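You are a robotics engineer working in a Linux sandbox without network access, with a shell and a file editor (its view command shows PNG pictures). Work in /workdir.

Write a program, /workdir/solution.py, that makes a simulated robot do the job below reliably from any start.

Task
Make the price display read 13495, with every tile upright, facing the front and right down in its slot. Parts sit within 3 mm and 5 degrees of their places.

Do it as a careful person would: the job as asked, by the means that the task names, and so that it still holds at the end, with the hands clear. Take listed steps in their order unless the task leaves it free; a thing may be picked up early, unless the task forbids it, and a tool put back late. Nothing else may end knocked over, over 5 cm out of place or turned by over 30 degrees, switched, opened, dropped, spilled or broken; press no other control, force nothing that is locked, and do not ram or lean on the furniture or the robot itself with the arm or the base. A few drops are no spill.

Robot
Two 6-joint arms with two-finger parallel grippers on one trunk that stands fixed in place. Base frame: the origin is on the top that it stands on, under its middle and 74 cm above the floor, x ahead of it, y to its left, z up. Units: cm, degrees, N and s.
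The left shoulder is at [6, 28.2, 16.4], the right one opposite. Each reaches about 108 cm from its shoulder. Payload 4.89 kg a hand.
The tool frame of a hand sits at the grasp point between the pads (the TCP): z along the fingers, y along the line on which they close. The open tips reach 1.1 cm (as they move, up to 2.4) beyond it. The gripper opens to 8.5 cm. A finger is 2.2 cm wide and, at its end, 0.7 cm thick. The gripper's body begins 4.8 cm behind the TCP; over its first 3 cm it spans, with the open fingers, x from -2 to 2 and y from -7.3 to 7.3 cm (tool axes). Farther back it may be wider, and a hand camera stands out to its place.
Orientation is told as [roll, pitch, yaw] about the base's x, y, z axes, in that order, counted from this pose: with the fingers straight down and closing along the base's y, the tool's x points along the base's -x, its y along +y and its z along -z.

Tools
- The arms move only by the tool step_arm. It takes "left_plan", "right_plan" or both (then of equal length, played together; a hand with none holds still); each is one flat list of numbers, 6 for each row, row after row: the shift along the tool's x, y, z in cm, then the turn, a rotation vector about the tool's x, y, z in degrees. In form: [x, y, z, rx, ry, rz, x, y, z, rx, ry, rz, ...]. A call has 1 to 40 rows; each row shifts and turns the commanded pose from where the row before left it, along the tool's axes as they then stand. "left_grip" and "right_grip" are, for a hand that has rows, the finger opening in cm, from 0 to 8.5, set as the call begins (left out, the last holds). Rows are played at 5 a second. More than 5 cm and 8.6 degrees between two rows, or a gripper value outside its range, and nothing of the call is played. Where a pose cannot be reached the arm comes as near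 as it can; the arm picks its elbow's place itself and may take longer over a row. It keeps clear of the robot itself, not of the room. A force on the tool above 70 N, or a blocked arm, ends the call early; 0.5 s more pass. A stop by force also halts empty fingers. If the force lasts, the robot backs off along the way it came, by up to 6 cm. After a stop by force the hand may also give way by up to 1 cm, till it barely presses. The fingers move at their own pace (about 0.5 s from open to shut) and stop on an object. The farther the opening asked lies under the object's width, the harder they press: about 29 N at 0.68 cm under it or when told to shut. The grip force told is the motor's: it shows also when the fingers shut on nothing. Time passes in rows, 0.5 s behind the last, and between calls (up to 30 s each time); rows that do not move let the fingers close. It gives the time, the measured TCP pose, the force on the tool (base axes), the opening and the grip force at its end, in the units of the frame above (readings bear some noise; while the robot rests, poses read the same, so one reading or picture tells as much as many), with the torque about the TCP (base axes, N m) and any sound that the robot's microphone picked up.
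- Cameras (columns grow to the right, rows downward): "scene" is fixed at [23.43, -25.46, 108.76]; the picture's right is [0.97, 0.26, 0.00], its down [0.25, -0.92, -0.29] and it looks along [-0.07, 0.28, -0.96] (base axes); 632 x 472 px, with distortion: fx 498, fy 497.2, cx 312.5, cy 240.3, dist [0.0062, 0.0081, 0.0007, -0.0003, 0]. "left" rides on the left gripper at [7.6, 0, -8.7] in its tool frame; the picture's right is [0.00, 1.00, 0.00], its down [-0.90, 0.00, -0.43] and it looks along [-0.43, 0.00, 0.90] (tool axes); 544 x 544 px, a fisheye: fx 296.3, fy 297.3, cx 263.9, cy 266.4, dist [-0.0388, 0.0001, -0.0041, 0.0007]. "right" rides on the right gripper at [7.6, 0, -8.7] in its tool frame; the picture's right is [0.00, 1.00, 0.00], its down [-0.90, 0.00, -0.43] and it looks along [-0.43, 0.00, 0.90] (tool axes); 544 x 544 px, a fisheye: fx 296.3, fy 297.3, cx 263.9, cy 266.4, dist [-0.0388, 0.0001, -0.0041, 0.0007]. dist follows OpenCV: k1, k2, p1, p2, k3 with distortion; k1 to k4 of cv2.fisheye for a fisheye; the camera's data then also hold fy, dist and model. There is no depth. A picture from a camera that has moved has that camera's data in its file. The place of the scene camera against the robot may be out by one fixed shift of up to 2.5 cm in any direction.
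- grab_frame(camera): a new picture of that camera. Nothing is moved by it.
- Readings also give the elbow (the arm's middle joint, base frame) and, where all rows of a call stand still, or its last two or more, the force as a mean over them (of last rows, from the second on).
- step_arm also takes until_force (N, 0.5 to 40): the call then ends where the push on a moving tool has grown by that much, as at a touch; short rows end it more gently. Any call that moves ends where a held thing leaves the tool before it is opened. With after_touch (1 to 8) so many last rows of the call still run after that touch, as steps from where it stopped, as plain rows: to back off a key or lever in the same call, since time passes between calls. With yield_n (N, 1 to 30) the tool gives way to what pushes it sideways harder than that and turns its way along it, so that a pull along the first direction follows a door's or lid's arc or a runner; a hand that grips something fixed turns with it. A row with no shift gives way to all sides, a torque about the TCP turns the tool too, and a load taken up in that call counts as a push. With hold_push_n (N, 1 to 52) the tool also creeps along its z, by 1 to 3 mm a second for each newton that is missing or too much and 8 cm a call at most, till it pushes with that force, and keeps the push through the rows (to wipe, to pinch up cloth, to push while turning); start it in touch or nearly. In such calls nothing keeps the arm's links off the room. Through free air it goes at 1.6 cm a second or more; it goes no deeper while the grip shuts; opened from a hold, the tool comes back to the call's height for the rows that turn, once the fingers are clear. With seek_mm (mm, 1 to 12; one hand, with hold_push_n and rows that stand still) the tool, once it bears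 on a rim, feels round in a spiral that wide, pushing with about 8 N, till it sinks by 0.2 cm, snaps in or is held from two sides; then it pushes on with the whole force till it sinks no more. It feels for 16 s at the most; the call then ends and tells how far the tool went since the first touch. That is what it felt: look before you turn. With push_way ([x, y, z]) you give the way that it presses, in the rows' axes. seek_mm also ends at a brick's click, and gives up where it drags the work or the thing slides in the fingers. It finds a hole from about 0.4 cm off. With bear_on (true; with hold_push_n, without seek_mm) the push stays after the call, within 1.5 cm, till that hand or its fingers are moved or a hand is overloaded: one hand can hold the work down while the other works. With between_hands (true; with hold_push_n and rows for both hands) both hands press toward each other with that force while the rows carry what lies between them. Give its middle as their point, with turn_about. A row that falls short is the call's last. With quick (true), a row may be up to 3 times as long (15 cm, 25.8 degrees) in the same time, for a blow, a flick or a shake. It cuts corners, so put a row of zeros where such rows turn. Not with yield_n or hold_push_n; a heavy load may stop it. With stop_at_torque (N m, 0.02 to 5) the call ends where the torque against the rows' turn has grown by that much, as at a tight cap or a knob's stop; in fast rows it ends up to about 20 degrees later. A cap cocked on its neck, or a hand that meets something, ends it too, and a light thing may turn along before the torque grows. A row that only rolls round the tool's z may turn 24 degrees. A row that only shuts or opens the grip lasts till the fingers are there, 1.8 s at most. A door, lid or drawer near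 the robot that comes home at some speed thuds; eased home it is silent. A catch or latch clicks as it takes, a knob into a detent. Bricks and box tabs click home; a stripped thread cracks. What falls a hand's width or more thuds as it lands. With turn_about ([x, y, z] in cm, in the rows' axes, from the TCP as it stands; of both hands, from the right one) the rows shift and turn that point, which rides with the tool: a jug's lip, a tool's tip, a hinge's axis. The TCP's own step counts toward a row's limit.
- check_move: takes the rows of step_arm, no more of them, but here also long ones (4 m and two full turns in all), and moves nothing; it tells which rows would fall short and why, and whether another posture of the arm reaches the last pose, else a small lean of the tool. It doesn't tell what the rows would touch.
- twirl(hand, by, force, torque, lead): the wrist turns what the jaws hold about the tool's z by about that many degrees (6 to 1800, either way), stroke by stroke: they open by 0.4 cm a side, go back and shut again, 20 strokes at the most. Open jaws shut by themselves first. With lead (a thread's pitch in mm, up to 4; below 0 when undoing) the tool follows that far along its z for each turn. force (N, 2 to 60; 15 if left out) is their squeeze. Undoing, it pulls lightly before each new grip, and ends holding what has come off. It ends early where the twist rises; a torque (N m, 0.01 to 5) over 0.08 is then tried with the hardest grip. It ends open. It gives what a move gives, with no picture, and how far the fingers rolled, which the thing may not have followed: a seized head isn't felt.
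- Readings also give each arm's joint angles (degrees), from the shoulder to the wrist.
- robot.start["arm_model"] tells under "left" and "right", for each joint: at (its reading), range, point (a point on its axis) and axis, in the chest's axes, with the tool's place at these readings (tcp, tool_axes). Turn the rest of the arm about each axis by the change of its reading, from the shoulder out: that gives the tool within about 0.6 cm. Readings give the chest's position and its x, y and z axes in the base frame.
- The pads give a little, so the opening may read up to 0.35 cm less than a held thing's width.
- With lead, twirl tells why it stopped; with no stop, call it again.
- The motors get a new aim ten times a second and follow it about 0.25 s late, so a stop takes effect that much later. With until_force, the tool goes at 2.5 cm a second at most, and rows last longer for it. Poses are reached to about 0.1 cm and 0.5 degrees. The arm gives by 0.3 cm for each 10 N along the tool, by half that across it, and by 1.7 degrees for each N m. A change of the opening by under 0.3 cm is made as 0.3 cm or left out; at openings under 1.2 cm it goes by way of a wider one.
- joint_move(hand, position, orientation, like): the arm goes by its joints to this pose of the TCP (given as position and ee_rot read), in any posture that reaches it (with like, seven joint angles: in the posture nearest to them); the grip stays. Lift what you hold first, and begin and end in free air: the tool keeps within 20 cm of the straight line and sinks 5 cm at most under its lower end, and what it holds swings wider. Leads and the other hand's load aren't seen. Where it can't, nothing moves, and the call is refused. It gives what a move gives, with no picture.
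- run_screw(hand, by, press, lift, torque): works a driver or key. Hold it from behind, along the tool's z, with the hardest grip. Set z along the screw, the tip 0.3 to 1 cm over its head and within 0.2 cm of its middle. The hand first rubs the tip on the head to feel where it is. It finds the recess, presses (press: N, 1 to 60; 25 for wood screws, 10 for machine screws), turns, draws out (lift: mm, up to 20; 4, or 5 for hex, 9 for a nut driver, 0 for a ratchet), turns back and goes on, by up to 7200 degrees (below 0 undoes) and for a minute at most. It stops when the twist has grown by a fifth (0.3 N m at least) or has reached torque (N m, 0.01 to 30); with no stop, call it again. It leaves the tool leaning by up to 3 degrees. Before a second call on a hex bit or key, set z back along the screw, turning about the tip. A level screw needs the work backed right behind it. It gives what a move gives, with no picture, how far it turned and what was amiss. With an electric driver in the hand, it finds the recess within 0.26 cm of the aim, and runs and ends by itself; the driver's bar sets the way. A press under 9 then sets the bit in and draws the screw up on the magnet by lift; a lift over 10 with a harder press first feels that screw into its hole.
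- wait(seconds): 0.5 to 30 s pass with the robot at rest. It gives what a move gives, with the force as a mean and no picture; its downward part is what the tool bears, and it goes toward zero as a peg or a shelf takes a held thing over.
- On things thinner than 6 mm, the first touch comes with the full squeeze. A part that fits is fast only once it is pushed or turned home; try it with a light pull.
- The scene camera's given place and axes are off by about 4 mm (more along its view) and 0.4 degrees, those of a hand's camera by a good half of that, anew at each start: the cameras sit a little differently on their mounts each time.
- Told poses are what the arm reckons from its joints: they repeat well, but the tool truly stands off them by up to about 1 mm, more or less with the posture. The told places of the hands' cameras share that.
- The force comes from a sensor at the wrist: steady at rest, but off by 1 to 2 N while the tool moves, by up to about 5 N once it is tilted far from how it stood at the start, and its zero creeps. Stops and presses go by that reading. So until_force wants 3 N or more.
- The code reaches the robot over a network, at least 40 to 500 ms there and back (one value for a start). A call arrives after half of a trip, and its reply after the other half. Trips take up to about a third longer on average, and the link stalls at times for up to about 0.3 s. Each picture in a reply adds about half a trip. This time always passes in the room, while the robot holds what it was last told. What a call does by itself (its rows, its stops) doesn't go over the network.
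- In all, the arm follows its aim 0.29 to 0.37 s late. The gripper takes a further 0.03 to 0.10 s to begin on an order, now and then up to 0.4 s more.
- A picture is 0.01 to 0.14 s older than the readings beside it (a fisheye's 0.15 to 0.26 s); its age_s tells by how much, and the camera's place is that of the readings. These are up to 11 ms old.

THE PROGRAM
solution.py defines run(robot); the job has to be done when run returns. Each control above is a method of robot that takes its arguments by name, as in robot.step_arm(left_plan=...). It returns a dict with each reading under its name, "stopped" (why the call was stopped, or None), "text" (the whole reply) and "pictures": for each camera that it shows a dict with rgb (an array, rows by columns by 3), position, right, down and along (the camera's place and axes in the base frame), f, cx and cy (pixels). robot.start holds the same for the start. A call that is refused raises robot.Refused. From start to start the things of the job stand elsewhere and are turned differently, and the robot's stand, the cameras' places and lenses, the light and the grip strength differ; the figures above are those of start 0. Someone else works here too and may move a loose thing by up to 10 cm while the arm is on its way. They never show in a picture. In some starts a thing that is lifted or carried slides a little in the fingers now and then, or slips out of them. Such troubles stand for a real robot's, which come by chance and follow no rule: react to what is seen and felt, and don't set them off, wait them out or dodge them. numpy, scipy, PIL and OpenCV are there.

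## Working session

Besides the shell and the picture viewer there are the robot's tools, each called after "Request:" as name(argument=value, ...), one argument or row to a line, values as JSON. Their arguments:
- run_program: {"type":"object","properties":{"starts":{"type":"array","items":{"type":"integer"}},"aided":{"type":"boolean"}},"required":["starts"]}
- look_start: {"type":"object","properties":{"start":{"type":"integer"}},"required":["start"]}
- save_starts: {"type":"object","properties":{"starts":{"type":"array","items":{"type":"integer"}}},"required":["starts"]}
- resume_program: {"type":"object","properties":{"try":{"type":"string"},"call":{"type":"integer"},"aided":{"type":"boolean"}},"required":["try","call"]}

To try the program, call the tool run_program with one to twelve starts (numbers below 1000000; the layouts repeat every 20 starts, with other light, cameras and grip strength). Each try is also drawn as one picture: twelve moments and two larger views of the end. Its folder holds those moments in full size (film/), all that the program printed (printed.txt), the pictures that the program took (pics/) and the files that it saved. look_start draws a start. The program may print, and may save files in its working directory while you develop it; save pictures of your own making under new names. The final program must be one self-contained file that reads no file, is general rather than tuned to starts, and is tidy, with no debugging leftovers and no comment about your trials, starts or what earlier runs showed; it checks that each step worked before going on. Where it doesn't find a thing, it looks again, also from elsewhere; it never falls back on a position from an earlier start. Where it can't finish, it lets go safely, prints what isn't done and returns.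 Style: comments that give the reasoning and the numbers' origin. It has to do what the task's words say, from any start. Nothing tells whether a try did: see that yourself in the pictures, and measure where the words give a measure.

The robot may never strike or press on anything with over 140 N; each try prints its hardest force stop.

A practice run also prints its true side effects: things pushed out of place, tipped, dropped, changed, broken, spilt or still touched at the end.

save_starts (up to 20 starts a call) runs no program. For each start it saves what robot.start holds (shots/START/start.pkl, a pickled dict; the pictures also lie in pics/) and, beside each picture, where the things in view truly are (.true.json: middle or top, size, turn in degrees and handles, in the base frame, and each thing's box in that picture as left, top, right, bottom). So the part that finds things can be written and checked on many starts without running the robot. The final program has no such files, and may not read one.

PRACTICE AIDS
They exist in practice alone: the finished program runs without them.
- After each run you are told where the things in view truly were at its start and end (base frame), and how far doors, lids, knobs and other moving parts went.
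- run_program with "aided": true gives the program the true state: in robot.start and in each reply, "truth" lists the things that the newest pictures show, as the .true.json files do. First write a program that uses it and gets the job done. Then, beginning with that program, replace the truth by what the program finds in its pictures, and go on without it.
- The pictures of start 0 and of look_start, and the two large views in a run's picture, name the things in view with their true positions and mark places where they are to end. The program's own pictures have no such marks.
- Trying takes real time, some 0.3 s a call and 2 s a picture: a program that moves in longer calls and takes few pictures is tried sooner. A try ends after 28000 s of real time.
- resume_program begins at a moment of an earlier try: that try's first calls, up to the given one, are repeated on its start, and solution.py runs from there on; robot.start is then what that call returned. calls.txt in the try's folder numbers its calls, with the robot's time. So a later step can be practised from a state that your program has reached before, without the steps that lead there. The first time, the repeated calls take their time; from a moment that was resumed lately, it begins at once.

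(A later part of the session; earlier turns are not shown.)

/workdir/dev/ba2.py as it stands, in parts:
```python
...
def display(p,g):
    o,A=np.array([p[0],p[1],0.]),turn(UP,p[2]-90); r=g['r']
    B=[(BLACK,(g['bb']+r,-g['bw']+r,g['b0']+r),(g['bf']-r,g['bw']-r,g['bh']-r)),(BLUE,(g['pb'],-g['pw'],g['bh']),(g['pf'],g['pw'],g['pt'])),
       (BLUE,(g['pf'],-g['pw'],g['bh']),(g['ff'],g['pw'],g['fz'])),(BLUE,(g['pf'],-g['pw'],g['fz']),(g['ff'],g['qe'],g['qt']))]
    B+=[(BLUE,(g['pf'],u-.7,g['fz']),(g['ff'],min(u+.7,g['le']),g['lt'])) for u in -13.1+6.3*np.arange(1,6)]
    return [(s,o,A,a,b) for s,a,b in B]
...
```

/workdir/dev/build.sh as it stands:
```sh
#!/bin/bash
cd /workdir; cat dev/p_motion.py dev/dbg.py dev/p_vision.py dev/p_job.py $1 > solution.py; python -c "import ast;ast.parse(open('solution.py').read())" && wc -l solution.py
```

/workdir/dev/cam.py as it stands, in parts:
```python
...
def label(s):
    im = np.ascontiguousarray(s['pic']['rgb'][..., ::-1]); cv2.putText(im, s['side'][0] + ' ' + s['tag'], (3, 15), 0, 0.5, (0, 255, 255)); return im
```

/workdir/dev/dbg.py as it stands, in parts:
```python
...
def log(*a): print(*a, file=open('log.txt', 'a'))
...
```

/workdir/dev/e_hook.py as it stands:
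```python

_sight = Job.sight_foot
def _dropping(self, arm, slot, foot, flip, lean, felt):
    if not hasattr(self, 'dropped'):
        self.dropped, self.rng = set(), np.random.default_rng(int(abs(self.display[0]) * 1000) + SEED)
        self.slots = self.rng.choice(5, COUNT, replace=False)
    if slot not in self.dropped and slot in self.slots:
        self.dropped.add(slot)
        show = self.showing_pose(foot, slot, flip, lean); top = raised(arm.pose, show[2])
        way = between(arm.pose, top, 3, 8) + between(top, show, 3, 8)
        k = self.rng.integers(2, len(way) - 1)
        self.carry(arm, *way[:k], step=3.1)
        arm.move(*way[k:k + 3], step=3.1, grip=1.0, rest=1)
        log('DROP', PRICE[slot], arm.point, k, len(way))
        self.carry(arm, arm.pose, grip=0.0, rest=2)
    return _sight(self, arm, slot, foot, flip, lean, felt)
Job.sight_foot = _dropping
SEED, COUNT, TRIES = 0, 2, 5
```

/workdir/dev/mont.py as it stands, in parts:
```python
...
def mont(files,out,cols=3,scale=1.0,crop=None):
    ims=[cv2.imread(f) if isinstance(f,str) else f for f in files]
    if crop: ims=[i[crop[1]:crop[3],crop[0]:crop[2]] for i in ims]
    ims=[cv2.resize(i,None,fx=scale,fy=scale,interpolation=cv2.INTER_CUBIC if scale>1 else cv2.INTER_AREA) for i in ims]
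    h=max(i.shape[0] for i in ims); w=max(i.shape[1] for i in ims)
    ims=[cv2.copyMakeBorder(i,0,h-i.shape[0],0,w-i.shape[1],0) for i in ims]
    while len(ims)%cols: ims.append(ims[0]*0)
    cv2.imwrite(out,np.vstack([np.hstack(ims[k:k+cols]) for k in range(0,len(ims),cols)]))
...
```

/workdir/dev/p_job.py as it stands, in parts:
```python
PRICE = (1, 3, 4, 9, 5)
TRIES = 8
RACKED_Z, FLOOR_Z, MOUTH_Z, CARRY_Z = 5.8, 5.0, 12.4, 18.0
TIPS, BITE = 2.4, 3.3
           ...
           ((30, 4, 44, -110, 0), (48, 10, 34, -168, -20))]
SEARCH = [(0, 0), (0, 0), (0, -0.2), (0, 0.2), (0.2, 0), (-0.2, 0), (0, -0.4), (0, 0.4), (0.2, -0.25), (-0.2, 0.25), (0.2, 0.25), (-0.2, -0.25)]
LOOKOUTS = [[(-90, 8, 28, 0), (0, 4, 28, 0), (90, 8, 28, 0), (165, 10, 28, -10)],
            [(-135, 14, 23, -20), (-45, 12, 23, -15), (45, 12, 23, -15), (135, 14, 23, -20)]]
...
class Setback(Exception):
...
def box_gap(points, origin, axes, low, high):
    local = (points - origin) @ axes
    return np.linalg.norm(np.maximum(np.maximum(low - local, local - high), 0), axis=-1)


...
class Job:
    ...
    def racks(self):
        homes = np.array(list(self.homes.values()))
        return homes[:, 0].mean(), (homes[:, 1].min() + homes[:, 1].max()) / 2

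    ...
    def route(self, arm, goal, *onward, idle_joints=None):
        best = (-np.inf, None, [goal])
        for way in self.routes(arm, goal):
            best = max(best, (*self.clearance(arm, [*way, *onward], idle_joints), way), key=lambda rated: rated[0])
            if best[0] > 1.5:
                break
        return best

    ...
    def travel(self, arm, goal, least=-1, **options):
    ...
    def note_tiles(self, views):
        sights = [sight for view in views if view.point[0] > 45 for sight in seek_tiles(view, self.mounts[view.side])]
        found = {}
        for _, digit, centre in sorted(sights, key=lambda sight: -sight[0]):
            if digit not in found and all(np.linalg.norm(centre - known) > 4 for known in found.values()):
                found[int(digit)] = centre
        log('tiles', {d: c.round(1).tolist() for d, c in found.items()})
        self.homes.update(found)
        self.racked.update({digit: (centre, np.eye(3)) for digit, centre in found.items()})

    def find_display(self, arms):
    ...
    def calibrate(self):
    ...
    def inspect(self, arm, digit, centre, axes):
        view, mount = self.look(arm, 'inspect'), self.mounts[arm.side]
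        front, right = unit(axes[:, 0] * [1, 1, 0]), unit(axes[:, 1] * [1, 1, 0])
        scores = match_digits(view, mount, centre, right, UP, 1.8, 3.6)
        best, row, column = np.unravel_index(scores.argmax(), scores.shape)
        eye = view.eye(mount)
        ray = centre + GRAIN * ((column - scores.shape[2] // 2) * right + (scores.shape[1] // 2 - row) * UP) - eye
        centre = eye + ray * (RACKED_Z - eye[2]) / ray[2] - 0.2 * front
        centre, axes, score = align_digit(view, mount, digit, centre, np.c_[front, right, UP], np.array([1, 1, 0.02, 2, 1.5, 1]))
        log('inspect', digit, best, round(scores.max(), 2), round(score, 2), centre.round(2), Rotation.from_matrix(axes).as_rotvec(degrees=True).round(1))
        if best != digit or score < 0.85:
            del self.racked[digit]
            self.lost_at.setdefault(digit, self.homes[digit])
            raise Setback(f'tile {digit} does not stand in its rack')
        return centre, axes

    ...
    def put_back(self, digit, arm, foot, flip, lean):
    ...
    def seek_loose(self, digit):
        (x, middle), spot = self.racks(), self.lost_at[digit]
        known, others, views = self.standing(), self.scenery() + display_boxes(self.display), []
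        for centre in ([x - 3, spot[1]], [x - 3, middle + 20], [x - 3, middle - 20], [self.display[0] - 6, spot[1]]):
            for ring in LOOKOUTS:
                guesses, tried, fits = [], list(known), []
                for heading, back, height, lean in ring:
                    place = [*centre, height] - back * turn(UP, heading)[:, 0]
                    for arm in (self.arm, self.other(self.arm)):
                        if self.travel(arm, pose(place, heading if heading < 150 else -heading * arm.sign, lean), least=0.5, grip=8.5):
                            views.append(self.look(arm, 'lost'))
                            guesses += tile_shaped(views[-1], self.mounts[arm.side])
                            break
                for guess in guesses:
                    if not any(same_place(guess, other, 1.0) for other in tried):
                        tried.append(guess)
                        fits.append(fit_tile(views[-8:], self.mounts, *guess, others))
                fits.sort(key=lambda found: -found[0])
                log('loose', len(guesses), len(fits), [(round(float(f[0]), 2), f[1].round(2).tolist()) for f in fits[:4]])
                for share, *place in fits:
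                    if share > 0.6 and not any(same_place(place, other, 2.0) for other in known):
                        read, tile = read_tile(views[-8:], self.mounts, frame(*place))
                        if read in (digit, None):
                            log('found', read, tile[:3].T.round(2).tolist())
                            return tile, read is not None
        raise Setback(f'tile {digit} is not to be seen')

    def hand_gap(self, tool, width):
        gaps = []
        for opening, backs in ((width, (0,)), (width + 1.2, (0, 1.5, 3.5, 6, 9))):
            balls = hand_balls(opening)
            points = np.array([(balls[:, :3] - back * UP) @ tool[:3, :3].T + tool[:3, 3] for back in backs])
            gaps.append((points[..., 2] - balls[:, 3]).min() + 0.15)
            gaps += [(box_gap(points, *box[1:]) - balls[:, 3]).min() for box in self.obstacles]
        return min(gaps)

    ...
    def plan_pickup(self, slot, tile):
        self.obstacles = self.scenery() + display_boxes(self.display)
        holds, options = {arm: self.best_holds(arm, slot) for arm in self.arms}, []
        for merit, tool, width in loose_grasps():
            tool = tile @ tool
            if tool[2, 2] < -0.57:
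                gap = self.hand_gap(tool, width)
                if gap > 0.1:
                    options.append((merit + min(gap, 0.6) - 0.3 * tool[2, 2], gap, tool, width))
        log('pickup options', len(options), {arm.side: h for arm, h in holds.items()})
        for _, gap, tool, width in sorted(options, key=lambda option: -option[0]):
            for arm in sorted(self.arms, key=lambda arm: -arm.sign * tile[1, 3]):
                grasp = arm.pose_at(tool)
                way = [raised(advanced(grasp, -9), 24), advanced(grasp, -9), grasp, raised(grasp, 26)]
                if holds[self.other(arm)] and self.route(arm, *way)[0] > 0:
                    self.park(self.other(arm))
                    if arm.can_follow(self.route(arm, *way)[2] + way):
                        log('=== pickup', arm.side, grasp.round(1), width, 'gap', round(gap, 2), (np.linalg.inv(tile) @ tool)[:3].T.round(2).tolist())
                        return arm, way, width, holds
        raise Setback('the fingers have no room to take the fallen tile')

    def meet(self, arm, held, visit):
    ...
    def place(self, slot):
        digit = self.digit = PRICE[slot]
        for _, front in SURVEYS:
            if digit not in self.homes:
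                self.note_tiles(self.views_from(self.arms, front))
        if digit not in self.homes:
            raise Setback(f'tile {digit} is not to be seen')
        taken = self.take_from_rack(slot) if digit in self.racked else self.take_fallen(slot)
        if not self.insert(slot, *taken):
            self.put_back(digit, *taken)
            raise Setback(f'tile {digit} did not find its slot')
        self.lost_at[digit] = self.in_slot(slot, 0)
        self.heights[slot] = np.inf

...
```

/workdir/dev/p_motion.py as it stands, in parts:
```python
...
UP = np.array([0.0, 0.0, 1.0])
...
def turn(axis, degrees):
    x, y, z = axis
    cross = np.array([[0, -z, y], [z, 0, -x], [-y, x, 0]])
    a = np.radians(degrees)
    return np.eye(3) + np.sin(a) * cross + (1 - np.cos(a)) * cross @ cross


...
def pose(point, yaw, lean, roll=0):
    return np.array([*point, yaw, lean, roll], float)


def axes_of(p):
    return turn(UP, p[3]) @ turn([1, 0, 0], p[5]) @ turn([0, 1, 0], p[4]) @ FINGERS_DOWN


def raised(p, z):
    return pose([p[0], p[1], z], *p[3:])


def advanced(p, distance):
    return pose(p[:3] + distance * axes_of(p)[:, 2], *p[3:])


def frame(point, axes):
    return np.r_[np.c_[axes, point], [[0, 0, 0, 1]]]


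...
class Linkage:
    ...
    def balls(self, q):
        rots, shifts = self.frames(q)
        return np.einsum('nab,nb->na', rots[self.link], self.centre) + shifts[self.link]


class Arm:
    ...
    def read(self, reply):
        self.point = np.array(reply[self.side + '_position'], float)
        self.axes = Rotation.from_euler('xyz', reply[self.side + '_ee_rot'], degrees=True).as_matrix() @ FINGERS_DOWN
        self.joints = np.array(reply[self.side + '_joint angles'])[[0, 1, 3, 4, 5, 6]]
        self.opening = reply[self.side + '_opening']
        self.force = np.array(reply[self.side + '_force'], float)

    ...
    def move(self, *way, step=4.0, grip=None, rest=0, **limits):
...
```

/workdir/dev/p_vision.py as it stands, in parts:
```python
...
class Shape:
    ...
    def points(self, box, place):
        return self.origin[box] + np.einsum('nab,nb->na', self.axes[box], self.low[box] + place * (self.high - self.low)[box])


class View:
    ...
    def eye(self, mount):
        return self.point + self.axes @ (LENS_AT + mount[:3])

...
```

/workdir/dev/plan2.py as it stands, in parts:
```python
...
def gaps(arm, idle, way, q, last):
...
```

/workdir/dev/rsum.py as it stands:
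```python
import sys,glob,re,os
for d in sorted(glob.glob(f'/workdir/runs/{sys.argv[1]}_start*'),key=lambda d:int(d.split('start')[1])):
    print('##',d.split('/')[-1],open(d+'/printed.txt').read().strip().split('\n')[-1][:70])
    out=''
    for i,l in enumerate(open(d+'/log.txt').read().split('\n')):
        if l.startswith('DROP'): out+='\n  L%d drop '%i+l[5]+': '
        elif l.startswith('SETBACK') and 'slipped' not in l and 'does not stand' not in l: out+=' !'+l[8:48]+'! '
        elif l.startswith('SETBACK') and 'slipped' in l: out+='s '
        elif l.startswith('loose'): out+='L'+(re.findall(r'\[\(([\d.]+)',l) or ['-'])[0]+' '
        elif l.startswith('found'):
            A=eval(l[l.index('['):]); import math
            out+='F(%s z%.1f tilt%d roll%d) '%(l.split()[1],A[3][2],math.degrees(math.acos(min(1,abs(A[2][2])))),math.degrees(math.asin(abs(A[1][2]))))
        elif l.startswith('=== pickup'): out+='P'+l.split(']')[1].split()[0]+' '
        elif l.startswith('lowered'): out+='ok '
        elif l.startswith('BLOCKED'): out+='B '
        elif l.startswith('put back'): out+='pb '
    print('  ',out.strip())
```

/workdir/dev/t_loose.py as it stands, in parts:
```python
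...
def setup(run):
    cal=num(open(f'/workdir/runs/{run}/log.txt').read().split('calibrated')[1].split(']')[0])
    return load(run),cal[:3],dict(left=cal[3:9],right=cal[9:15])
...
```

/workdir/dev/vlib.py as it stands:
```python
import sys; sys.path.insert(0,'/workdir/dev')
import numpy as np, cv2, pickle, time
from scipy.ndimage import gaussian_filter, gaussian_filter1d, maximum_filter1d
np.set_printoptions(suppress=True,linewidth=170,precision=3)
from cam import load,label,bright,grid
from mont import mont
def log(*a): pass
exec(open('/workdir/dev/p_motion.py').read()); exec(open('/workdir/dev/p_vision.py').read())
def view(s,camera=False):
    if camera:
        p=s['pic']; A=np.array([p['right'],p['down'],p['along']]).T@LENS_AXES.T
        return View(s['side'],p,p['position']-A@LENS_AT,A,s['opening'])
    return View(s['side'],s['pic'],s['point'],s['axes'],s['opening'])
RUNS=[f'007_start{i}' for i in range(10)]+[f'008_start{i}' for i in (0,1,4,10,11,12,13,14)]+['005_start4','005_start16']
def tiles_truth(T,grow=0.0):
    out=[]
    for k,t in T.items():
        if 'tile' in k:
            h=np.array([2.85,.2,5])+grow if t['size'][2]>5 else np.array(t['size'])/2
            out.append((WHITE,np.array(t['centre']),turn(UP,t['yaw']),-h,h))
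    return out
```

```bash
cd /workdir && sed -n 193,232p runs/013_start9/log.txt | grep -E "^(move|depth|found|===|SETB)" | cut -c1-175 | grep -vE " (28|24)\. " | head -24; cd dev; python - <<'E'
from t_loose import *
ims=[]
for run,n in (('013_start9',-1),('013_start10',-1),('013_start3',-1)):
    S,disp,M=setup(run); L=[s for s in S if s['tag']=='lost']
    ims+=[label(L[-4]),label(L[-2])]
mont(ims,'/workdir/pics/m.png',3,0.75)
E
```

```text
move right [ 21.06 -16.38   7.06   6.17   0.     0.  ] -> [ 21.05 -16.44   7.04] [0.0, 0.1, 6.4] F [0.8 0.  0.1] op 6.88 t 309.0   
move right [ 21.06 -16.38   1.26   6.17   0.     0.  ] -> [ 21.15 -16.45   2.23] [0.1, 0.0, 6.4] F [ 1.1 -1.7  0.5] op 6.88 t 313.4 stopped in row 19 (right hand): the force o
move right [ 21.06 -16.38   2.32   6.17   0.     0.  ] -> [ 21.04 -16.48   2.31] [0.0, 0.1, 6.4] F [ 0.3  0.  -0.5] op 6.88 t 314.5   
depth -0.25
move right [ 21.06 -16.38   2.32   6.17   0.     0.  ] -> [ 21.15 -16.4    2.52] [-0.2, 0.0, 6.4] F [ 1.  -0.1  6.3] op 4.74 t 315.9   
move right [ 21.06 -16.38  11.06   6.17   0.     0.  ] -> [ 21.05 -16.45  11.07] [-0.1, 0.0, 6.4] F [ 0.4  0.2 -0.9] op 7.29 t 319.4   
SETBACK the fingers did not close on the tile
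found 9 [[0.0, -0.0, 1.0], [-0.12, 0.99, -0.0], [-0.99, -0.12, 0.0], [21.14, -16.57, 0.2]]
=== pickup right [ 21.1 -16.6   2.1   6.7   0.    0. ] 5.7 gap 0.23 [[0.0, -0.0, 1.0], [0.0, 1.0, -0.0], [-1.0, -0.0, 0.0], [1.86, 0.0, 0.0]]
move right [ 21.14 -16.57   7.06   6.68   0.     0.  ] -> [ 21.11 -16.59   7.  ] [-0.1, -0.2, 6.4] F [0.1 0.1 0.1] op 6.88 t 356.2   
move right [ 21.14 -16.57   1.26   6.68   0.     0.  ] -> [ 21.25 -16.6    1.65] [0.0, -0.2, 6.4] F [0.7 0.4 0.3] op 6.88 t 360.9 stopped in row 20 (right hand): the force on 
move right [ 21.14 -16.57   1.74   6.68   0.     0.  ] -> [ 21.24 -16.62   1.74] [0.0, -0.3, 6.4] F [ 0.4  0.3 -0.5] op 6.88 t 362.0   
depth 0.32
move right [ 21.14 -16.57   1.74   6.68   0.     0.  ] -> [ 21.24 -16.62   1.98] [0.0, -0.1, 6.4] F [-1.7 -1.3  8.1] op 5.7 t 363.4   
move right [ 21.14 -16.57   4.24   6.68   0.     0.  ] -> [ 21.19 -16.63   4.25] [0.0, -0.3, 6.4] F [ 0.5  0.  -1.1] op 5.7 t 365.2   
move right [ 21.14 -16.57  26.     6.68   0.     0.  ] -> [ 21.15 -16.62  26.02] [0.0, -0.2, 6.4] F [ 0.3  0.  -0.9] op 5.7 t 368.1   
move right [ 35.06  -1.32  29.19 -90.    45.01  -0.  ] -> [35.07 -1.28 29.2 ] [0.0, 44.9, -89.6] F [-0.7  0.  -0.2] op 5.7 t 372.2   
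move left [ 35.06   8.55  36.56   0.     0.   -44.99] -> [35.06  8.5  36.59] [-44.9, -0.2, 0.2] F [1.2 2.6 0.8] op 3.0 t 376.9   
```

View /workdir/pics/m.png

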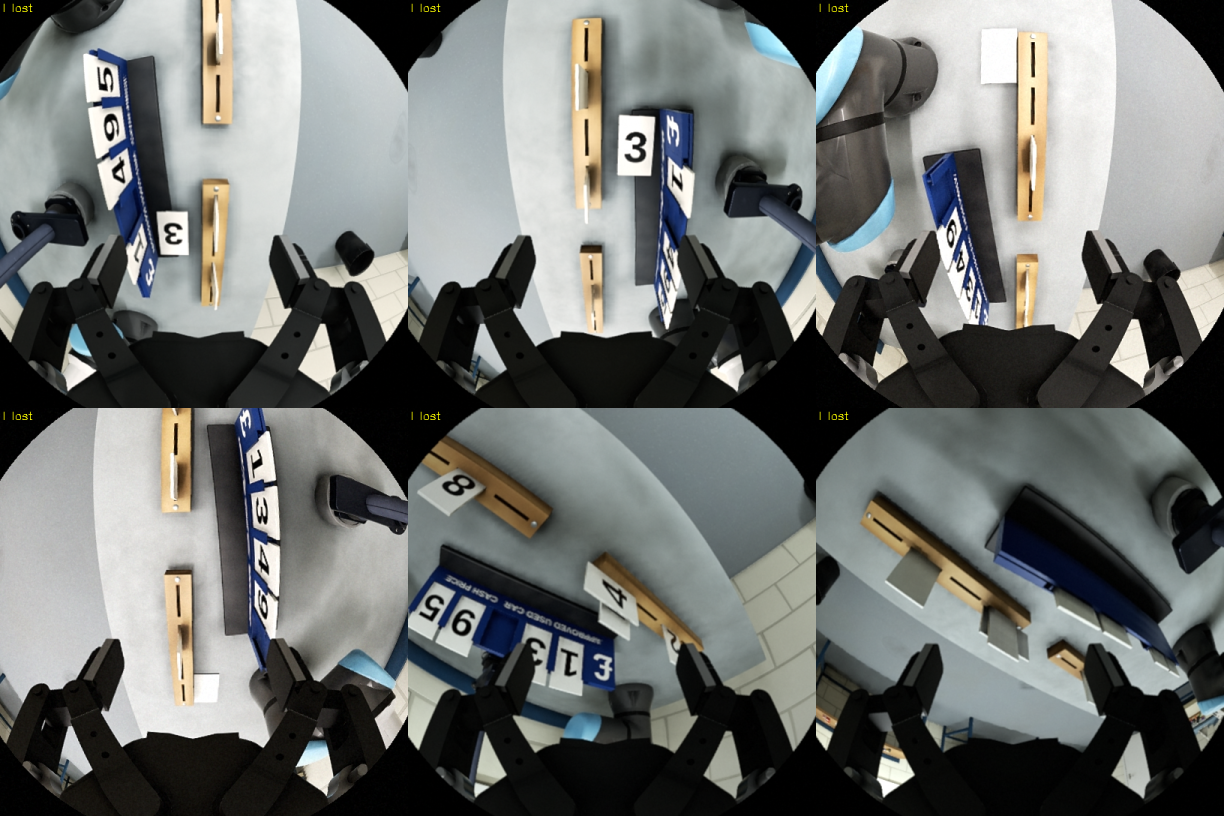

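```bash
cd /workdir && python - <<'E'
p='dev/p_job.py'; s=open(p).read()
def rep(a,b):
    global s
    assert s.count(a)==1,(s.count(a),a)
    s=s.replace(a,b)
rep("if share > 0.6 and not any","if share > (0.8 if ring is LOOKOUTS[0] else 0.6) and not any")
rep("""                guesses, tried, fits = [], list(known), []
""","""                tried, fits = list(known), []
""")
rep("""            for ring in LOOKOUTS:
""","""            guesses = []
            for ring in LOOKOUTS:
""")
rep("(0.2, 0.25), (-0.2, -0.25)]","(0.2, 0.25), (-0.2, -0.25), (0, -0.7), (0, 0.7)]")
rep("TRIES = 8","TRIES = 12")
rep("if best != digit or score < 0.85:","if best != digit or score < 0.85 or abs(axes[1, 2]) > np.radians(4):")
rep("""        self.homes.update(found)
        self.racked.update({digit: (centre, np.eye(3)) for digit, centre in found.items()})
""","""        for digit in set(found) - set(self.homes):
            self.homes[digit], self.racked[digit] = found[digit], (found[digit], np.eye(3))
""")
rep("""            self.put_back(digit, *taken)
""","""            self.put_back(digit, *taken)
            self.calibrate()
""")
rep("""        raise Setback('the fingers have no room to take the fallen tile')
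""","""        self.drag_clear(tile)
        raise Setback('the fingers had no room to take the fallen tile')

    def gap(self, points):
        return np.min([box_gap(points, *box[1:]) for box in self.obstacles], axis=0)

    def free_slides(self, tile):
        grid = np.array([[0, y, z, 1] for y in np.linspace(-2.6, 2.6, 7) for z in np.linspace(-4.7, 4.7, 11)])
        sheet = (grid @ tile.T)[:, :3] + 0.2 * UP
        for distance in (3, 6, 10, 15, 20, 26):
            for heading in self.display[2] + np.arange(0, 360, 15):
                steps = np.linspace(0, distance, 2 * distance + 1)[:, None] * turn(UP, heading)[:, 0]
                end = (sheet + steps[-1]) * [1, 1, 0]
                on_bench = np.abs(end[:, 0] - self.racks()[0] + 3).max() < 15
                if on_bench and self.gap(end).min() > 2.5 and self.gap(sheet + steps[2:, None]).min() > 0.1:
                    yield steps

    def drag_clear(self, tile):
        for steps in self.free_slides(tile) if abs(tile[2, 0]) > 0.7 else ():
            for lean, yaw, arm in product((0, -20), range(-180, 180, 45), self.arms):
                start = advanced(pose(tile[:3, 3] + 0.5 * UP, yaw * arm.sign, lean), -TIPS)
                end = pose(start[:3] + steps[-1], *start[3:])
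                way = [raised(start, 24), raised(start, start[2] + 3), start, end, raised(end, 24)]
                if min(self.hand_gap(frame(start[:3] + step, axes_of(start)), 0) for step in steps[::3]) < 0.4:
                    continue
                if self.route(arm, *way)[0] > 0 and self.travel(arm, way[0], grip=0.0) and arm.move(way[1], step=2.0):
                    log('=== drag', arm.side, start.round(1), steps[-1].round(1))
                    arm.move(raised(start, start[2] - 1.5), step=0.3, until_force=4)
                    arm.move(raised(end, arm.pose[2]), step=0.7, rest=2, hold_push_n=5)
                    self.lost_at[self.digit] = arm.point
                    arm.move(raised(arm.pose, 24), step=2.0)
                    return
""")
rep("""            gaps.append((points[..., 2] - balls[:, 3]).min() + 0.15)
            gaps += [(box_gap(points, *box[1:]) - balls[:, 3]).min() for box in self.obstacles]
""","""            gaps.append((np.minimum(points[..., 2] + 0.15, self.gap(points)) - balls[:, 3]).min())
""")
open(p,'w').write(s)
p='dev/p_motion.py'; s=open(p).read()
s="from itertools import product\n\n"+s
open(p,'w').write(s)
E
sed -i 's/TRIES = 0, 2, 5/TRIES = 0, 2, 7/' dev/e_hook.py; sed -i "s/        elif l.startswith('lowered')/        elif l.startswith('=== drag'): out+='DRAG '\n        elif l.startswith('lowered')/" dev/rsum.py; dev/build.sh dev/e_hook.py
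```

```text
1143 solution.py
```

Request:
run_program(
  starts=[3,9,10,4,8,11,12,16],
  aided=true,
)

```text
start 3: the program ran to its end; ended at 1773 s after 525 calls; force stops 0; side effects: none; picture: runs/014_start3/film.png
truly, at the start (base frame, cm): price display middle [18.3, 3.1, 6.2], turned 103.0 degrees; digit one tile middle [33.8, 14.7, 5.8], turned 90.0 degrees; digit three tile middle [34.2, 37.2, 5.8], turned 90.0 degrees; digit four tile middle [34.2, -12.3, 5.8], turned 90.0 degrees; digit nine tile middle [34.2, -27.3, 5.8], turned 90.0 degrees; digit five tile middle [33.8, 29.7, 5.8], turned 90.0 degrees; digit seven tile middle [33.8, -4.7, 5.8], turned 90.0 degrees; digit two tile middle [34.2, -19.8, 5.8], turned 90.0 degrees; digit eight tile middle [33.8, 22.2, 5.8], turned 90.0 degrees
truly, at the end (base frame, cm): price display middle [18.3, 3.1, 6.2], turned 103.0 degrees; digit one tile middle [20.8, -6.6, 10.0], turned 103.0 degrees; digit three tile middle [28.9, -15.7, 2.9], turned 98.0 degrees; digit four tile middle [17.9, 5.8, 10.0], turned 103.0 degrees; digit nine tile middle [16.5, 11.9, 10.0], turned 103.0 degrees; digit five tile middle [15.2, 18.0, 10.0], turned 103.0 degrees
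Setback: the tile slipped out of the fingers
Setback: tile 3 does not stand in its rack
Setback: tile 3 is not to be seen
Setback: the fingers had no room to take the fallen tile
Setback: the tile slipped out of the fingers
Setback: tile 4 does not stand in its rack
Setback: tile 3 is not to be seen
Setback: tile 3 is not to be seen
Setback: tile 3 is not to be seen
Not done: digits [3] are not down in their slots.

start 9: the program ran to its end; ended at 1014 s after 373 calls; force stops 0; side effects: none; picture: runs/014_start9/film.png
truly, at the start (base frame, cm): price display middle [15.3, 7.1, 6.2], turned 94.0 degrees; digit one tile middle [28.8, 19.8, 5.8], turned 90.0 degrees; digit three tile middle [29.2, 42.3, 5.8], turned 90.0 degrees; digit four tile middle [29.2, -7.2, 5.8], turned 90.0 degrees; digit nine tile middle [29.2, -22.2, 5.8], turned 90.0 degrees; digit five tile middle [28.8, 34.8, 5.8], turned 90.0 degrees; digit eight tile middle [28.8, 27.3, 5.8], turned 90.0 degrees; digit seven tile middle [28.8, 0.3, 5.8], turned 90.0 degrees; digit two tile middle [29.2, -14.7, 5.8], turned 90.0 degrees
truly, at the end (base frame, cm): price display middle [15.3, 7.1, 6.2], turned 94.0 degrees; digit one tile middle [20.4, -11.7, 2.3], turned -7.0 degrees; digit three tile middle [15.8, 3.4, 10.0], turned 94.0 degrees; digit four tile middle [15.3, 9.6, 10.0], turned 94.0 degrees; digit nine tile middle [23.9, -10.6, 2.5], turned 79.0 degrees; digit five tile middle [14.4, 22.2, 10.0], turned 94.0 degrees
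Setback: the tile slipped out of the fingers
Setback: tile 1 does not stand in its rack
Setback: the tile slipped out of the fingers
Setback: the fingers had no room to take the fallen tile
Setback: the tile slipped out of the fingers
Setback: tile 3 does not stand in its rack
Setback: the tile slipped out of the fingers
Setback: tile 9 does not stand in its rack
Setback: the hands cannot pass the tile on
Setback: the hands cannot pass the tile on
Setback: the fingers had no room to take the fallen tile
Setback: the fingers had no room to take the fallen tile
Setback: the fingers had no room to take the fallen tile
Setback: the fingers had no room to take the fallen tile
Setback: the fingers had no room to take the fallen tile
Setback: the fingers had no room to take the fallen tile
Not done: digits [1, 9] are not down in their slots.

start 10: the program ran to its end; ended at 508 s after 199 calls; force stops 0; side effects: none; picture: runs/014_start10/film.png
truly, at the start (base frame, cm): price display middle [17.2, 8.1, 6.2], turned 96.0 degrees; digit one tile middle [28.8, 19.8, 5.8], turned 90.0 degrees; digit three tile middle [29.2, 42.3, 5.8], turned 90.0 degrees; digit four tile middle [29.2, -7.2, 5.8], turned 90.0 degrees; digit nine tile middle [29.2, -22.2, 5.8], turned 90.0 degrees; digit five tile middle [28.8, 34.8, 5.8], turned 90.0 degrees; digit eight tile middle [28.8, 27.3, 5.8], turned 90.0 degrees; digit two tile middle [29.2, -14.7, 5.8], turned 90.0 degrees; digit seven tile middle [28.8, 0.3, 5.8], turned 90.0 degrees
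truly, at the end (base frame, cm): price display middle [17.2, 8.1, 6.2], turned 96.0 degrees; digit one tile middle [18.4, -1.9, 10.0], turned 96.0 degrees; digit three tile middle [17.8, 4.5, 10.0], turned 96.0 degrees; digit four tile middle [17.1, 10.8, 10.0], turned 96.0 degrees; digit nine tile middle [16.5, 17.0, 10.0], turned 96.0 degrees; digit five tile middle [15.9, 23.3, 10.0], turned 96.0 degrees
Setback: the tile slipped out of the fingers
Setback: tile 1 does not stand in its rack
Setback: the tile slipped out of the fingers
Done.

start 4: the program ran to its end; ended at 509 s after 198 calls; force stops 0; side effects: none; picture: runs/014_start4/film.png
truly, at the start (base frame, cm): price display middle [16.9, 13.1, 6.2], turned 95.0 degrees; digit one tile middle [33.8, 24.7, 5.8], turned 90.0 degrees; digit three tile middle [34.2, 47.2, 5.8], turned 90.0 degrees; digit four tile middle [34.2, -2.3, 5.8], turned 90.0 degrees; digit nine tile middle [34.2, -17.3, 5.8], turned 90.0 degrees; digit five tile middle [33.8, 39.7, 5.8], turned 90.0 degrees; digit seven tile middle [33.8, 5.3, 5.8], turned 90.0 degrees; digit two tile middle [34.2, -9.8, 5.8], turned 90.0 degrees; digit eight tile middle [33.8, 32.2, 5.8], turned 90.0 degrees
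truly, at the end (base frame, cm): price display middle [16.9, 13.1, 6.2], turned 95.0 degrees; digit one tile middle [18.1, 3.1, 10.0], turned 95.0 degrees; digit three tile middle [17.5, 9.4, 10.0], turned 95.0 degrees; digit four tile middle [16.9, 15.8, 10.0], turned 95.0 degrees; digit nine tile middle [16.4, 22.0, 10.0], turned 95.0 degrees; digit five tile middle [15.9, 28.3, 10.0], turned 95.0 degrees
Setback: the tile slipped out of the fingers
Setback: the tile slipped out of the fingers
Setback: tile 5 does not stand in its rack
Done.

start 8: the program ran to its end; ended at 962 s after 340 calls; force stops 0; side effects: none; picture: runs/014_start8/film.png
truly, at the start (base frame, cm): price display middle [21.7, 9.0, 6.2], turned 90.0 degrees; digit one tile middle [33.8, 14.7, 5.8], turned 90.0 degrees; digit three tile middle [34.2, 37.2, 5.8], turned 90.0 degrees; digit four tile middle [34.2, -12.3, 5.8], turned 90.0 degrees; digit nine tile middle [34.2, -27.3, 5.8], turned 90.0 degrees; digit five tile middle [33.8, 29.7, 5.8], turned 90.0 degrees; digit seven tile middle [33.8, -4.7, 5.8], turned 90.0 degrees; digit two tile middle [34.2, -19.8, 5.8], turned 90.0 degrees; digit eight tile middle [33.8, 22.2, 5.8], turned 90.0 degrees
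truly, at the end (base frame, cm): price display middle [21.7, 9.0, 6.2], turned 90.0 degrees; digit one tile middle [22.0, -1.1, 10.0], turned 90.0 degrees; digit three tile middle [30.5, 23.1, 3.6], turned 90.0 degrees; digit four tile middle [21.9, 11.6, 10.0], turned 90.0 degrees; digit nine tile middle [21.9, 17.9, 10.0], turned 90.0 degrees; digit five tile middle [21.8, 24.2, 10.0], turned 90.0 degrees
Setback: the tile slipped out of the fingers
Setback: tile 1 does not stand in its rack
Setback: the tile slipped out of the fingers
Setback: tile 3 does not stand in its rack
Setback: the hands cannot pass the tile on
Setback: the hands cannot pass the tile on
Setback: the hands cannot pass the tile on
Setback: the hands cannot pass the tile on
Setback: the hands cannot pass the tile on
Not done: digits [3] are not down in their slots.

start 11: the program ran to its end; ended at 711 s after 296 calls; force stops 0; side effects: none; picture: runs/014_start11/film.png
truly, at the start (base frame, cm): price display middle [22.1, 16.6, 6.2], turned 93.0 degrees; digit one tile middle [38.8, 24.7, 5.8], turned 90.0 degrees; digit three tile middle [39.2, 47.2, 5.8], turned 90.0 degrees; digit four tile middle [39.2, -2.3, 5.8], turned 90.0 degrees; digit nine tile middle [39.2, -17.3, 5.8], turned 90.0 degrees; digit five tile middle [38.8, 39.7, 5.8], turned 90.0 degrees; digit seven tile middle [38.8, 5.3, 5.8], turned 90.0 degrees; digit two tile middle [39.2, -9.8, 5.8], turned 90.0 degrees; digit eight tile middle [38.8, 32.2, 5.8], turned 90.0 degrees
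truly, at the end (base frame, cm): price display middle [22.1, 16.6, 6.2], turned 93.0 degrees; digit one tile middle [22.9, 6.6, 10.0], turned 93.0 degrees; digit three tile middle [22.6, 12.8, 10.0], turned 93.0 degrees; digit four tile middle [22.2, 19.2, 10.0], turned 93.0 degrees; digit nine tile middle [21.8, 25.5, 10.0], turned 93.0 degrees; digit five tile middle [21.4, 31.8, 10.0], turned 93.0 degrees
Setback: the tile slipped out of the fingers
Setback: tile 1 does not stand in its rack
Setback: the tile slipped out of the fingers
Setback: tile 5 does not stand in its rack
Setback: the hands cannot pass the tile on
Setback: the tile slipped out of the fingers
Setback: the fingers had no room to take the fallen tile
Done.

start 12: the program ran to its end; ended at 482 s after 212 calls; force stops 0; side effects: none; picture: runs/014_start12/film.png
truly, at the start (base frame, cm): price display middle [26.2, 7.1, 6.2], turned 75.0 degrees; digit one tile middle [43.8, 14.7, 5.8], turned 90.0 degrees; digit three tile middle [44.2, 37.2, 5.8], turned 90.0 degrees; digit four tile middle [44.2, -12.3, 5.8], turned 90.0 degrees; digit nine tile middle [44.2, -27.3, 5.8], turned 90.0 degrees; digit five tile middle [43.8, 29.7, 5.8], turned 90.0 degrees; digit eight tile middle [43.8, 22.2, 5.8], turned 90.0 degrees; digit two tile middle [44.2, -19.8, 5.8], turned 90.0 degrees; digit seven tile middle [43.8, -4.7, 5.8], turned 90.0 degrees
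truly, at the end (base frame, cm): price display middle [26.2, 7.2, 6.2], turned 75.0 degrees; digit one tile middle [23.8, -2.6, 10.0], turned 75.0 degrees; digit three tile middle [25.4, 3.4, 10.0], turned 75.0 degrees; digit four tile middle [27.2, 9.6, 10.0], turned 75.0 degrees; digit nine tile middle [28.8, 15.7, 10.0], turned 75.0 degrees; digit five tile middle [30.4, 21.8, 10.0], turned 75.0 degrees
Setback: the tile slipped out of the fingers
Setback: tile 1 does not stand in its rack
Setback: the tile slipped out of the fingers
Setback: tile 5 does not stand in its rack
Done.

start 16: the program ran to its end; ended at 608 s after 213 calls; force stops 0; side effects: none; picture: runs/014_start16/film.png
truly, at the start (base frame, cm): price display middle [30.9, 4.4, 6.2], turned 83.0 degrees; digit one tile middle [43.8, 14.7, 5.8], turned 90.0 degrees; digit three tile middle [44.2, 37.2, 5.8], turned 90.0 degrees; digit four tile middle [44.2, -12.3, 5.8], turned 90.0 degrees; digit nine tile middle [44.2, -27.3, 5.8], turned 90.0 degrees; digit five tile middle [43.8, 29.7, 5.8], turned 90.0 degrees; digit two tile middle [44.2, -19.8, 5.8], turned 90.0 degrees; digit seven tile middle [43.8, -4.7, 5.8], turned 90.0 degrees; digit eight tile middle [43.8, 22.2, 5.8], turned 90.0 degrees
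truly, at the end (base frame, cm): price display middle [30.9, 4.4, 6.2], turned 83.0 degrees; digit one tile middle [30.0, -5.5, 10.0], turned 83.0 degrees; digit three tile middle [30.7, 0.7, 10.0], turned 83.0 degrees; digit four tile middle [31.4, 7.0, 10.0], turned 83.0 degrees; digit nine tile middle [32.2, 13.2, 10.0], turned 83.0 degrees; digit five tile middle [37.3, 25.4, 1.2], turned 4.0 degrees
Setback: the tile slipped out of the fingers
Setback: the tile slipped out of the fingers
Setback: tile 5 does not stand in its rack
Setback: the fingers had no room to take the fallen tile
Setback: the fingers had no room to take the fallen tile
Setback: the fingers had no room to take the fallen tile
Setback: the fingers had no room to take the fallen tile
Setback: the fingers had no room to take the fallen tile
Not done: digits [5] are not down in their slots.
```

```bash
cd /workdir; python dev/rsum.py 014 | sed 's/the fingers had no room to take the fall/NOROOM/g; s/the hands cannot pass the tile on/NOPASS/g' | cut -c1-420; grep -E "^(meet|pickup|=== pickup|found)" runs/014_start8/log.txt | sed -n 5,32p | cut -c1-200
```

```text
## 014_start3 Not done: digits [3] are not down in their slots.
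   ok 
  L73 drop 3: s L0.61 L0.72 L0.68 L0.8 L0.76 L0.77 L0.43 L0.53  !tile 3 is not to be seen! L0.64 L0.61 L0.73 L0.69 L0.72 L0.72 L0.37 L0.76 F(None z1.2 tilt87 roll27)  !NOROOM! 
  L295 drop 4: s L0.6 L0.73 F(4 z2.8 tilt90 roll90) P0.4 ok ok ok L0.58 L0.78 L0.42 L0.52 L0.62 L0.63 L0.44 L0.52  !tile 3 is not to be seen! L0.58 L0.7 L0.44 L0.84 L0.48 L0.45 L0.61 L0.57  !tile 3 is not to be seen! L0.57 L0.67 L0.84 L0.83 L0.56 L0.56 L0.38 L0.56  !tile 3 is not to be seen!
## 014_start4 Done.
   ok 
  L75 drop 3: s ok ok ok 
  L174 drop 5: s L0.89 F(None z1.7 tilt71 roll0) P5.7 ok
## 014_start8 Not done: digits [3] are not down in their slots.
   L48 drop 1: s L0.9 F(1 z1.3 tilt81 roll6) P5.7 ok 
  L123 drop 3: s L0.8 F(None z3.6 tilt44 roll0) P5.7  !NOPASS! L0.73 L0.84 F(None z3.4 tilt44 roll0) P5.7  !NOPASS! ok ok ok L0.85 F(None z3.7 tilt45 roll0) P5.7  !NOPASS! L0.81 F(None z3.7 tilt45 roll0) P5.7  !NOPASS! L0.84 F(None z3.7 tilt45 roll0) P5.7  !NOPASS!
## 014_start9 Not done: digits [1, 9] are not down in their slots.
   s L0.69 L0.74 F(1 z2.8 tilt90 roll90) P0.4 s L0.84 F(1 z4.4 tilt89 roll90)  !NOROOM! 
  L139 drop 3: s L0.92 F(3 z1.3 tilt78 roll2) P5.7 ok ok 
  L239 drop 9: s L0.85 F(None z3.8 tilt43 roll1) P5.7  !NOPASS! L0.88 F(None z3.7 tilt46 roll0) P5.7  !NOPASS! ok L0.82 F(None z2.2 tilt90 roll9)  !NOROOM! L0.77 L0.76 F(None z2.2 tilt89 roll9)  !NOROOM! L0.8 L0.76 F(None z2.3 tilt89 roll9)  !NOROOM! L0.82 F(None z2.3 tilt89 roll9)  !NOROOM! L0.84 F(None z2.3 tilt90 roll9)  !NOROOM! L0.8 L0.77 F(None z2.2 tilt88 roll8)  !NOROOM!
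## 014_start10 Done.
   L48 drop 1: s L0.77 L0.75 L0.78 L0.83 F(1 z6.5 tilt8 roll9) P0.4 ok ok 
  L170 drop 4: s ok B ok ok
## 014_start11 Done.
   L50 drop 1: s L0.91 F(1 z0.9 tilt83 roll4) P5.7 ok ok ok ok 
  L207 drop 5: s L0.69 L0.74 F(5 z6.6 tilt11 roll10) P0.4  !NOPASS! L0.88 F(5 z1.6 tilt74 roll0) P5.7 s L0.89 F(None z0.2 tilt90 roll0) DRAG  !NOROOM! L0.93 F(None z0.2 tilt90 roll0) P5.7 ok
## 014_start12 Done.
   L48 drop 1: s L0.92 F(1 z1.2 tilt80 roll2) P5.7 ok ok ok ok 
  L203 drop 5: s L0.86 F(5 z0.2 tilt90 roll0) P5.7 ok
## 014_start16 Not done: digits [5] are not down in their slots.
   ok 
  L72 drop 3: s ok ok ok 
  L169 drop 5: s L0.92 F(None z1.1 tilt80 roll2) DRAG  !NOROOM! L0.89 F(None z1.2 tilt80 roll4) DRAG  !NOROOM! L0.91 F(None z1.2 tilt79 roll2) DRAG  !NOROOM! L0.91 F(None z1.2 tilt80 roll2) DRAG  !NOROOM! L0.9 F(None z1.2 tilt80 roll2) DRAG  !NOROOM!
found None [[0.71, 0.0, -0.71], [-0.01, 1.0, 0.0], [0.71, 0.0, 0.71], [30.73, 22.96, 3.65]]
pickup options 29 {'left': [(0, 0), (-180, 0), (0, -15), (-180, -15), (0, -30), (-180, -30)], 'right': [(0, 0), (-180, 0), (0, -15), (-180, -15), (0, -30), (-180, -30)]}
=== pickup right [ 3.030e+01  2.300e+01  5.400e+00  1.803e+02  1.500e+01 -1.000e-01] 5.7 gap 1.11 [[0.5, -0.0, 0.87], [0.0, -1.0, 0.0], [0.87, -0.0, -0.5], [-1.55, 0.0, 0.98]]
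meet 0 6 2.1 3.5 [ 40.  -0.  29. -90.  30.   0.] [ 40.  10.  33. -90. -30.   0.]
meet 0 6 15.9 -3.8 [ 40.  -0.  29. -90.  30.   0.] [  40.    2.   32. -180.    0.   30.]
meet 0 14 15.6 -3.8 [ 48.  -0.  29. -90.  30.   0.] [  48.    2.   32. -180.    0.   30.]
meet 25 6 15.8 -3.8 [ 40.  -0.  29. -65.  30.   0.] [  39.    2.   32. -155.    0.   30.]
meet 25 14 15.5 -3.8 [ 48.  -0.  29. -65.  30.   0.] [  47.    2.   32. -155.    0.   30.]
meet -25 6 16.4 -3.8 [  40.   -0.   29. -115.   30.   -0.] [ 41.   2.  32. 155.  -0.  30.]
meet -25 14 15.9 -3.8 [  48.   -0.   29. -115.   30.   -0.] [ 49.   2.  32. 155.  -0.  30.]
meet 50 6 15.5 -3.8 [ 40.  -0.  29. -40.  30.  -0.] [  39.    1.   32. -130.   -0.   30.]
meet 50 14 15.6 -3.8 [ 48.  -0.  29. -40.  30.  -0.] [  47.    1.   32. -130.   -0.   30.]
meet -50 6 -inf -inf [  40.   -0.   29. -140.   30.    0.] [ 42.   1.  32. 130.   0.  30.]
meet -50 14 16.1 -3.8 [  48.   -0.   29. -140.   30.    0.] [ 50.   1.  32. 130.   0.  30.]
meet 0 6 15.9 -3.8 [ 40.  -0.  29. -90.  30.   0.] [ 40.   2.  32.  -0.  -0. -30.]
meet 0 14 15.6 -3.8 [ 48.  -0.  29. -90.  30.   0.] [ 48.   2.  32.  -0.  -0. -30.]
meet 25 6 15.8 -3.8 [ 40.  -0.  29. -65.  30.   0.] [ 39.   2.  32.  25.  -0. -30.]
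meet 25 14 15.5 -3.8 [ 48.  -0.  29. -65.  30.   0.] [ 47.   2.  32.  25.  -0. -30.]
meet -25 6 16.4 -3.8 [  40.   -0.   29. -115.   30.   -0.] [ 41.   2.  32. -25.   0. -30.]
meet -25 14 15.9 -3.8 [  48.   -0.   29. -115.   30.   -0.] [ 49.   2.  32. -25.   0. -30.]
meet 50 6 15.5 -3.8 [ 40.  -0.  29. -40.  30.  -0.] [ 39.   1.  32.  50.   0. -30.]
meet 50 14 15.6 -3.8 [ 48.  -0.  29. -40.  30.  -0.] [ 47.   1.  32.  50.   0. -30.]
meet -50 6 -inf -inf [  40.   -0.   29. -140.   30.    0.] [ 42.   1.  32. -50.  -0. -30.]
meet -50 14 16.1 -3.8 [  48.   -0.   29. -140.   30.    0.] [ 50.   1.  32. -50.  -0. -30.]
meet 0 6 15.8 -3.1 [ 40.  -0.  29. -75.  30.   8.] [  40.    2.   32. -170.   -6.   30.]
meet 0 14 15.6 -3.1 [ 48.  -0.  29. -75.  30.   8.] [  48.    2.   32. -170.   -6.   30.]
meet 25 6 15.7 -3.1 [ 40.  -0.  29. -50.  30.   8.] [  39.    2.   32. -145.   -6.   30.]
meet 25 14 15.5 -3.1 [ 48.  -0.  29. -50.  30.   8.] [  47.    2.   32. -145.   -6.   30.]
```

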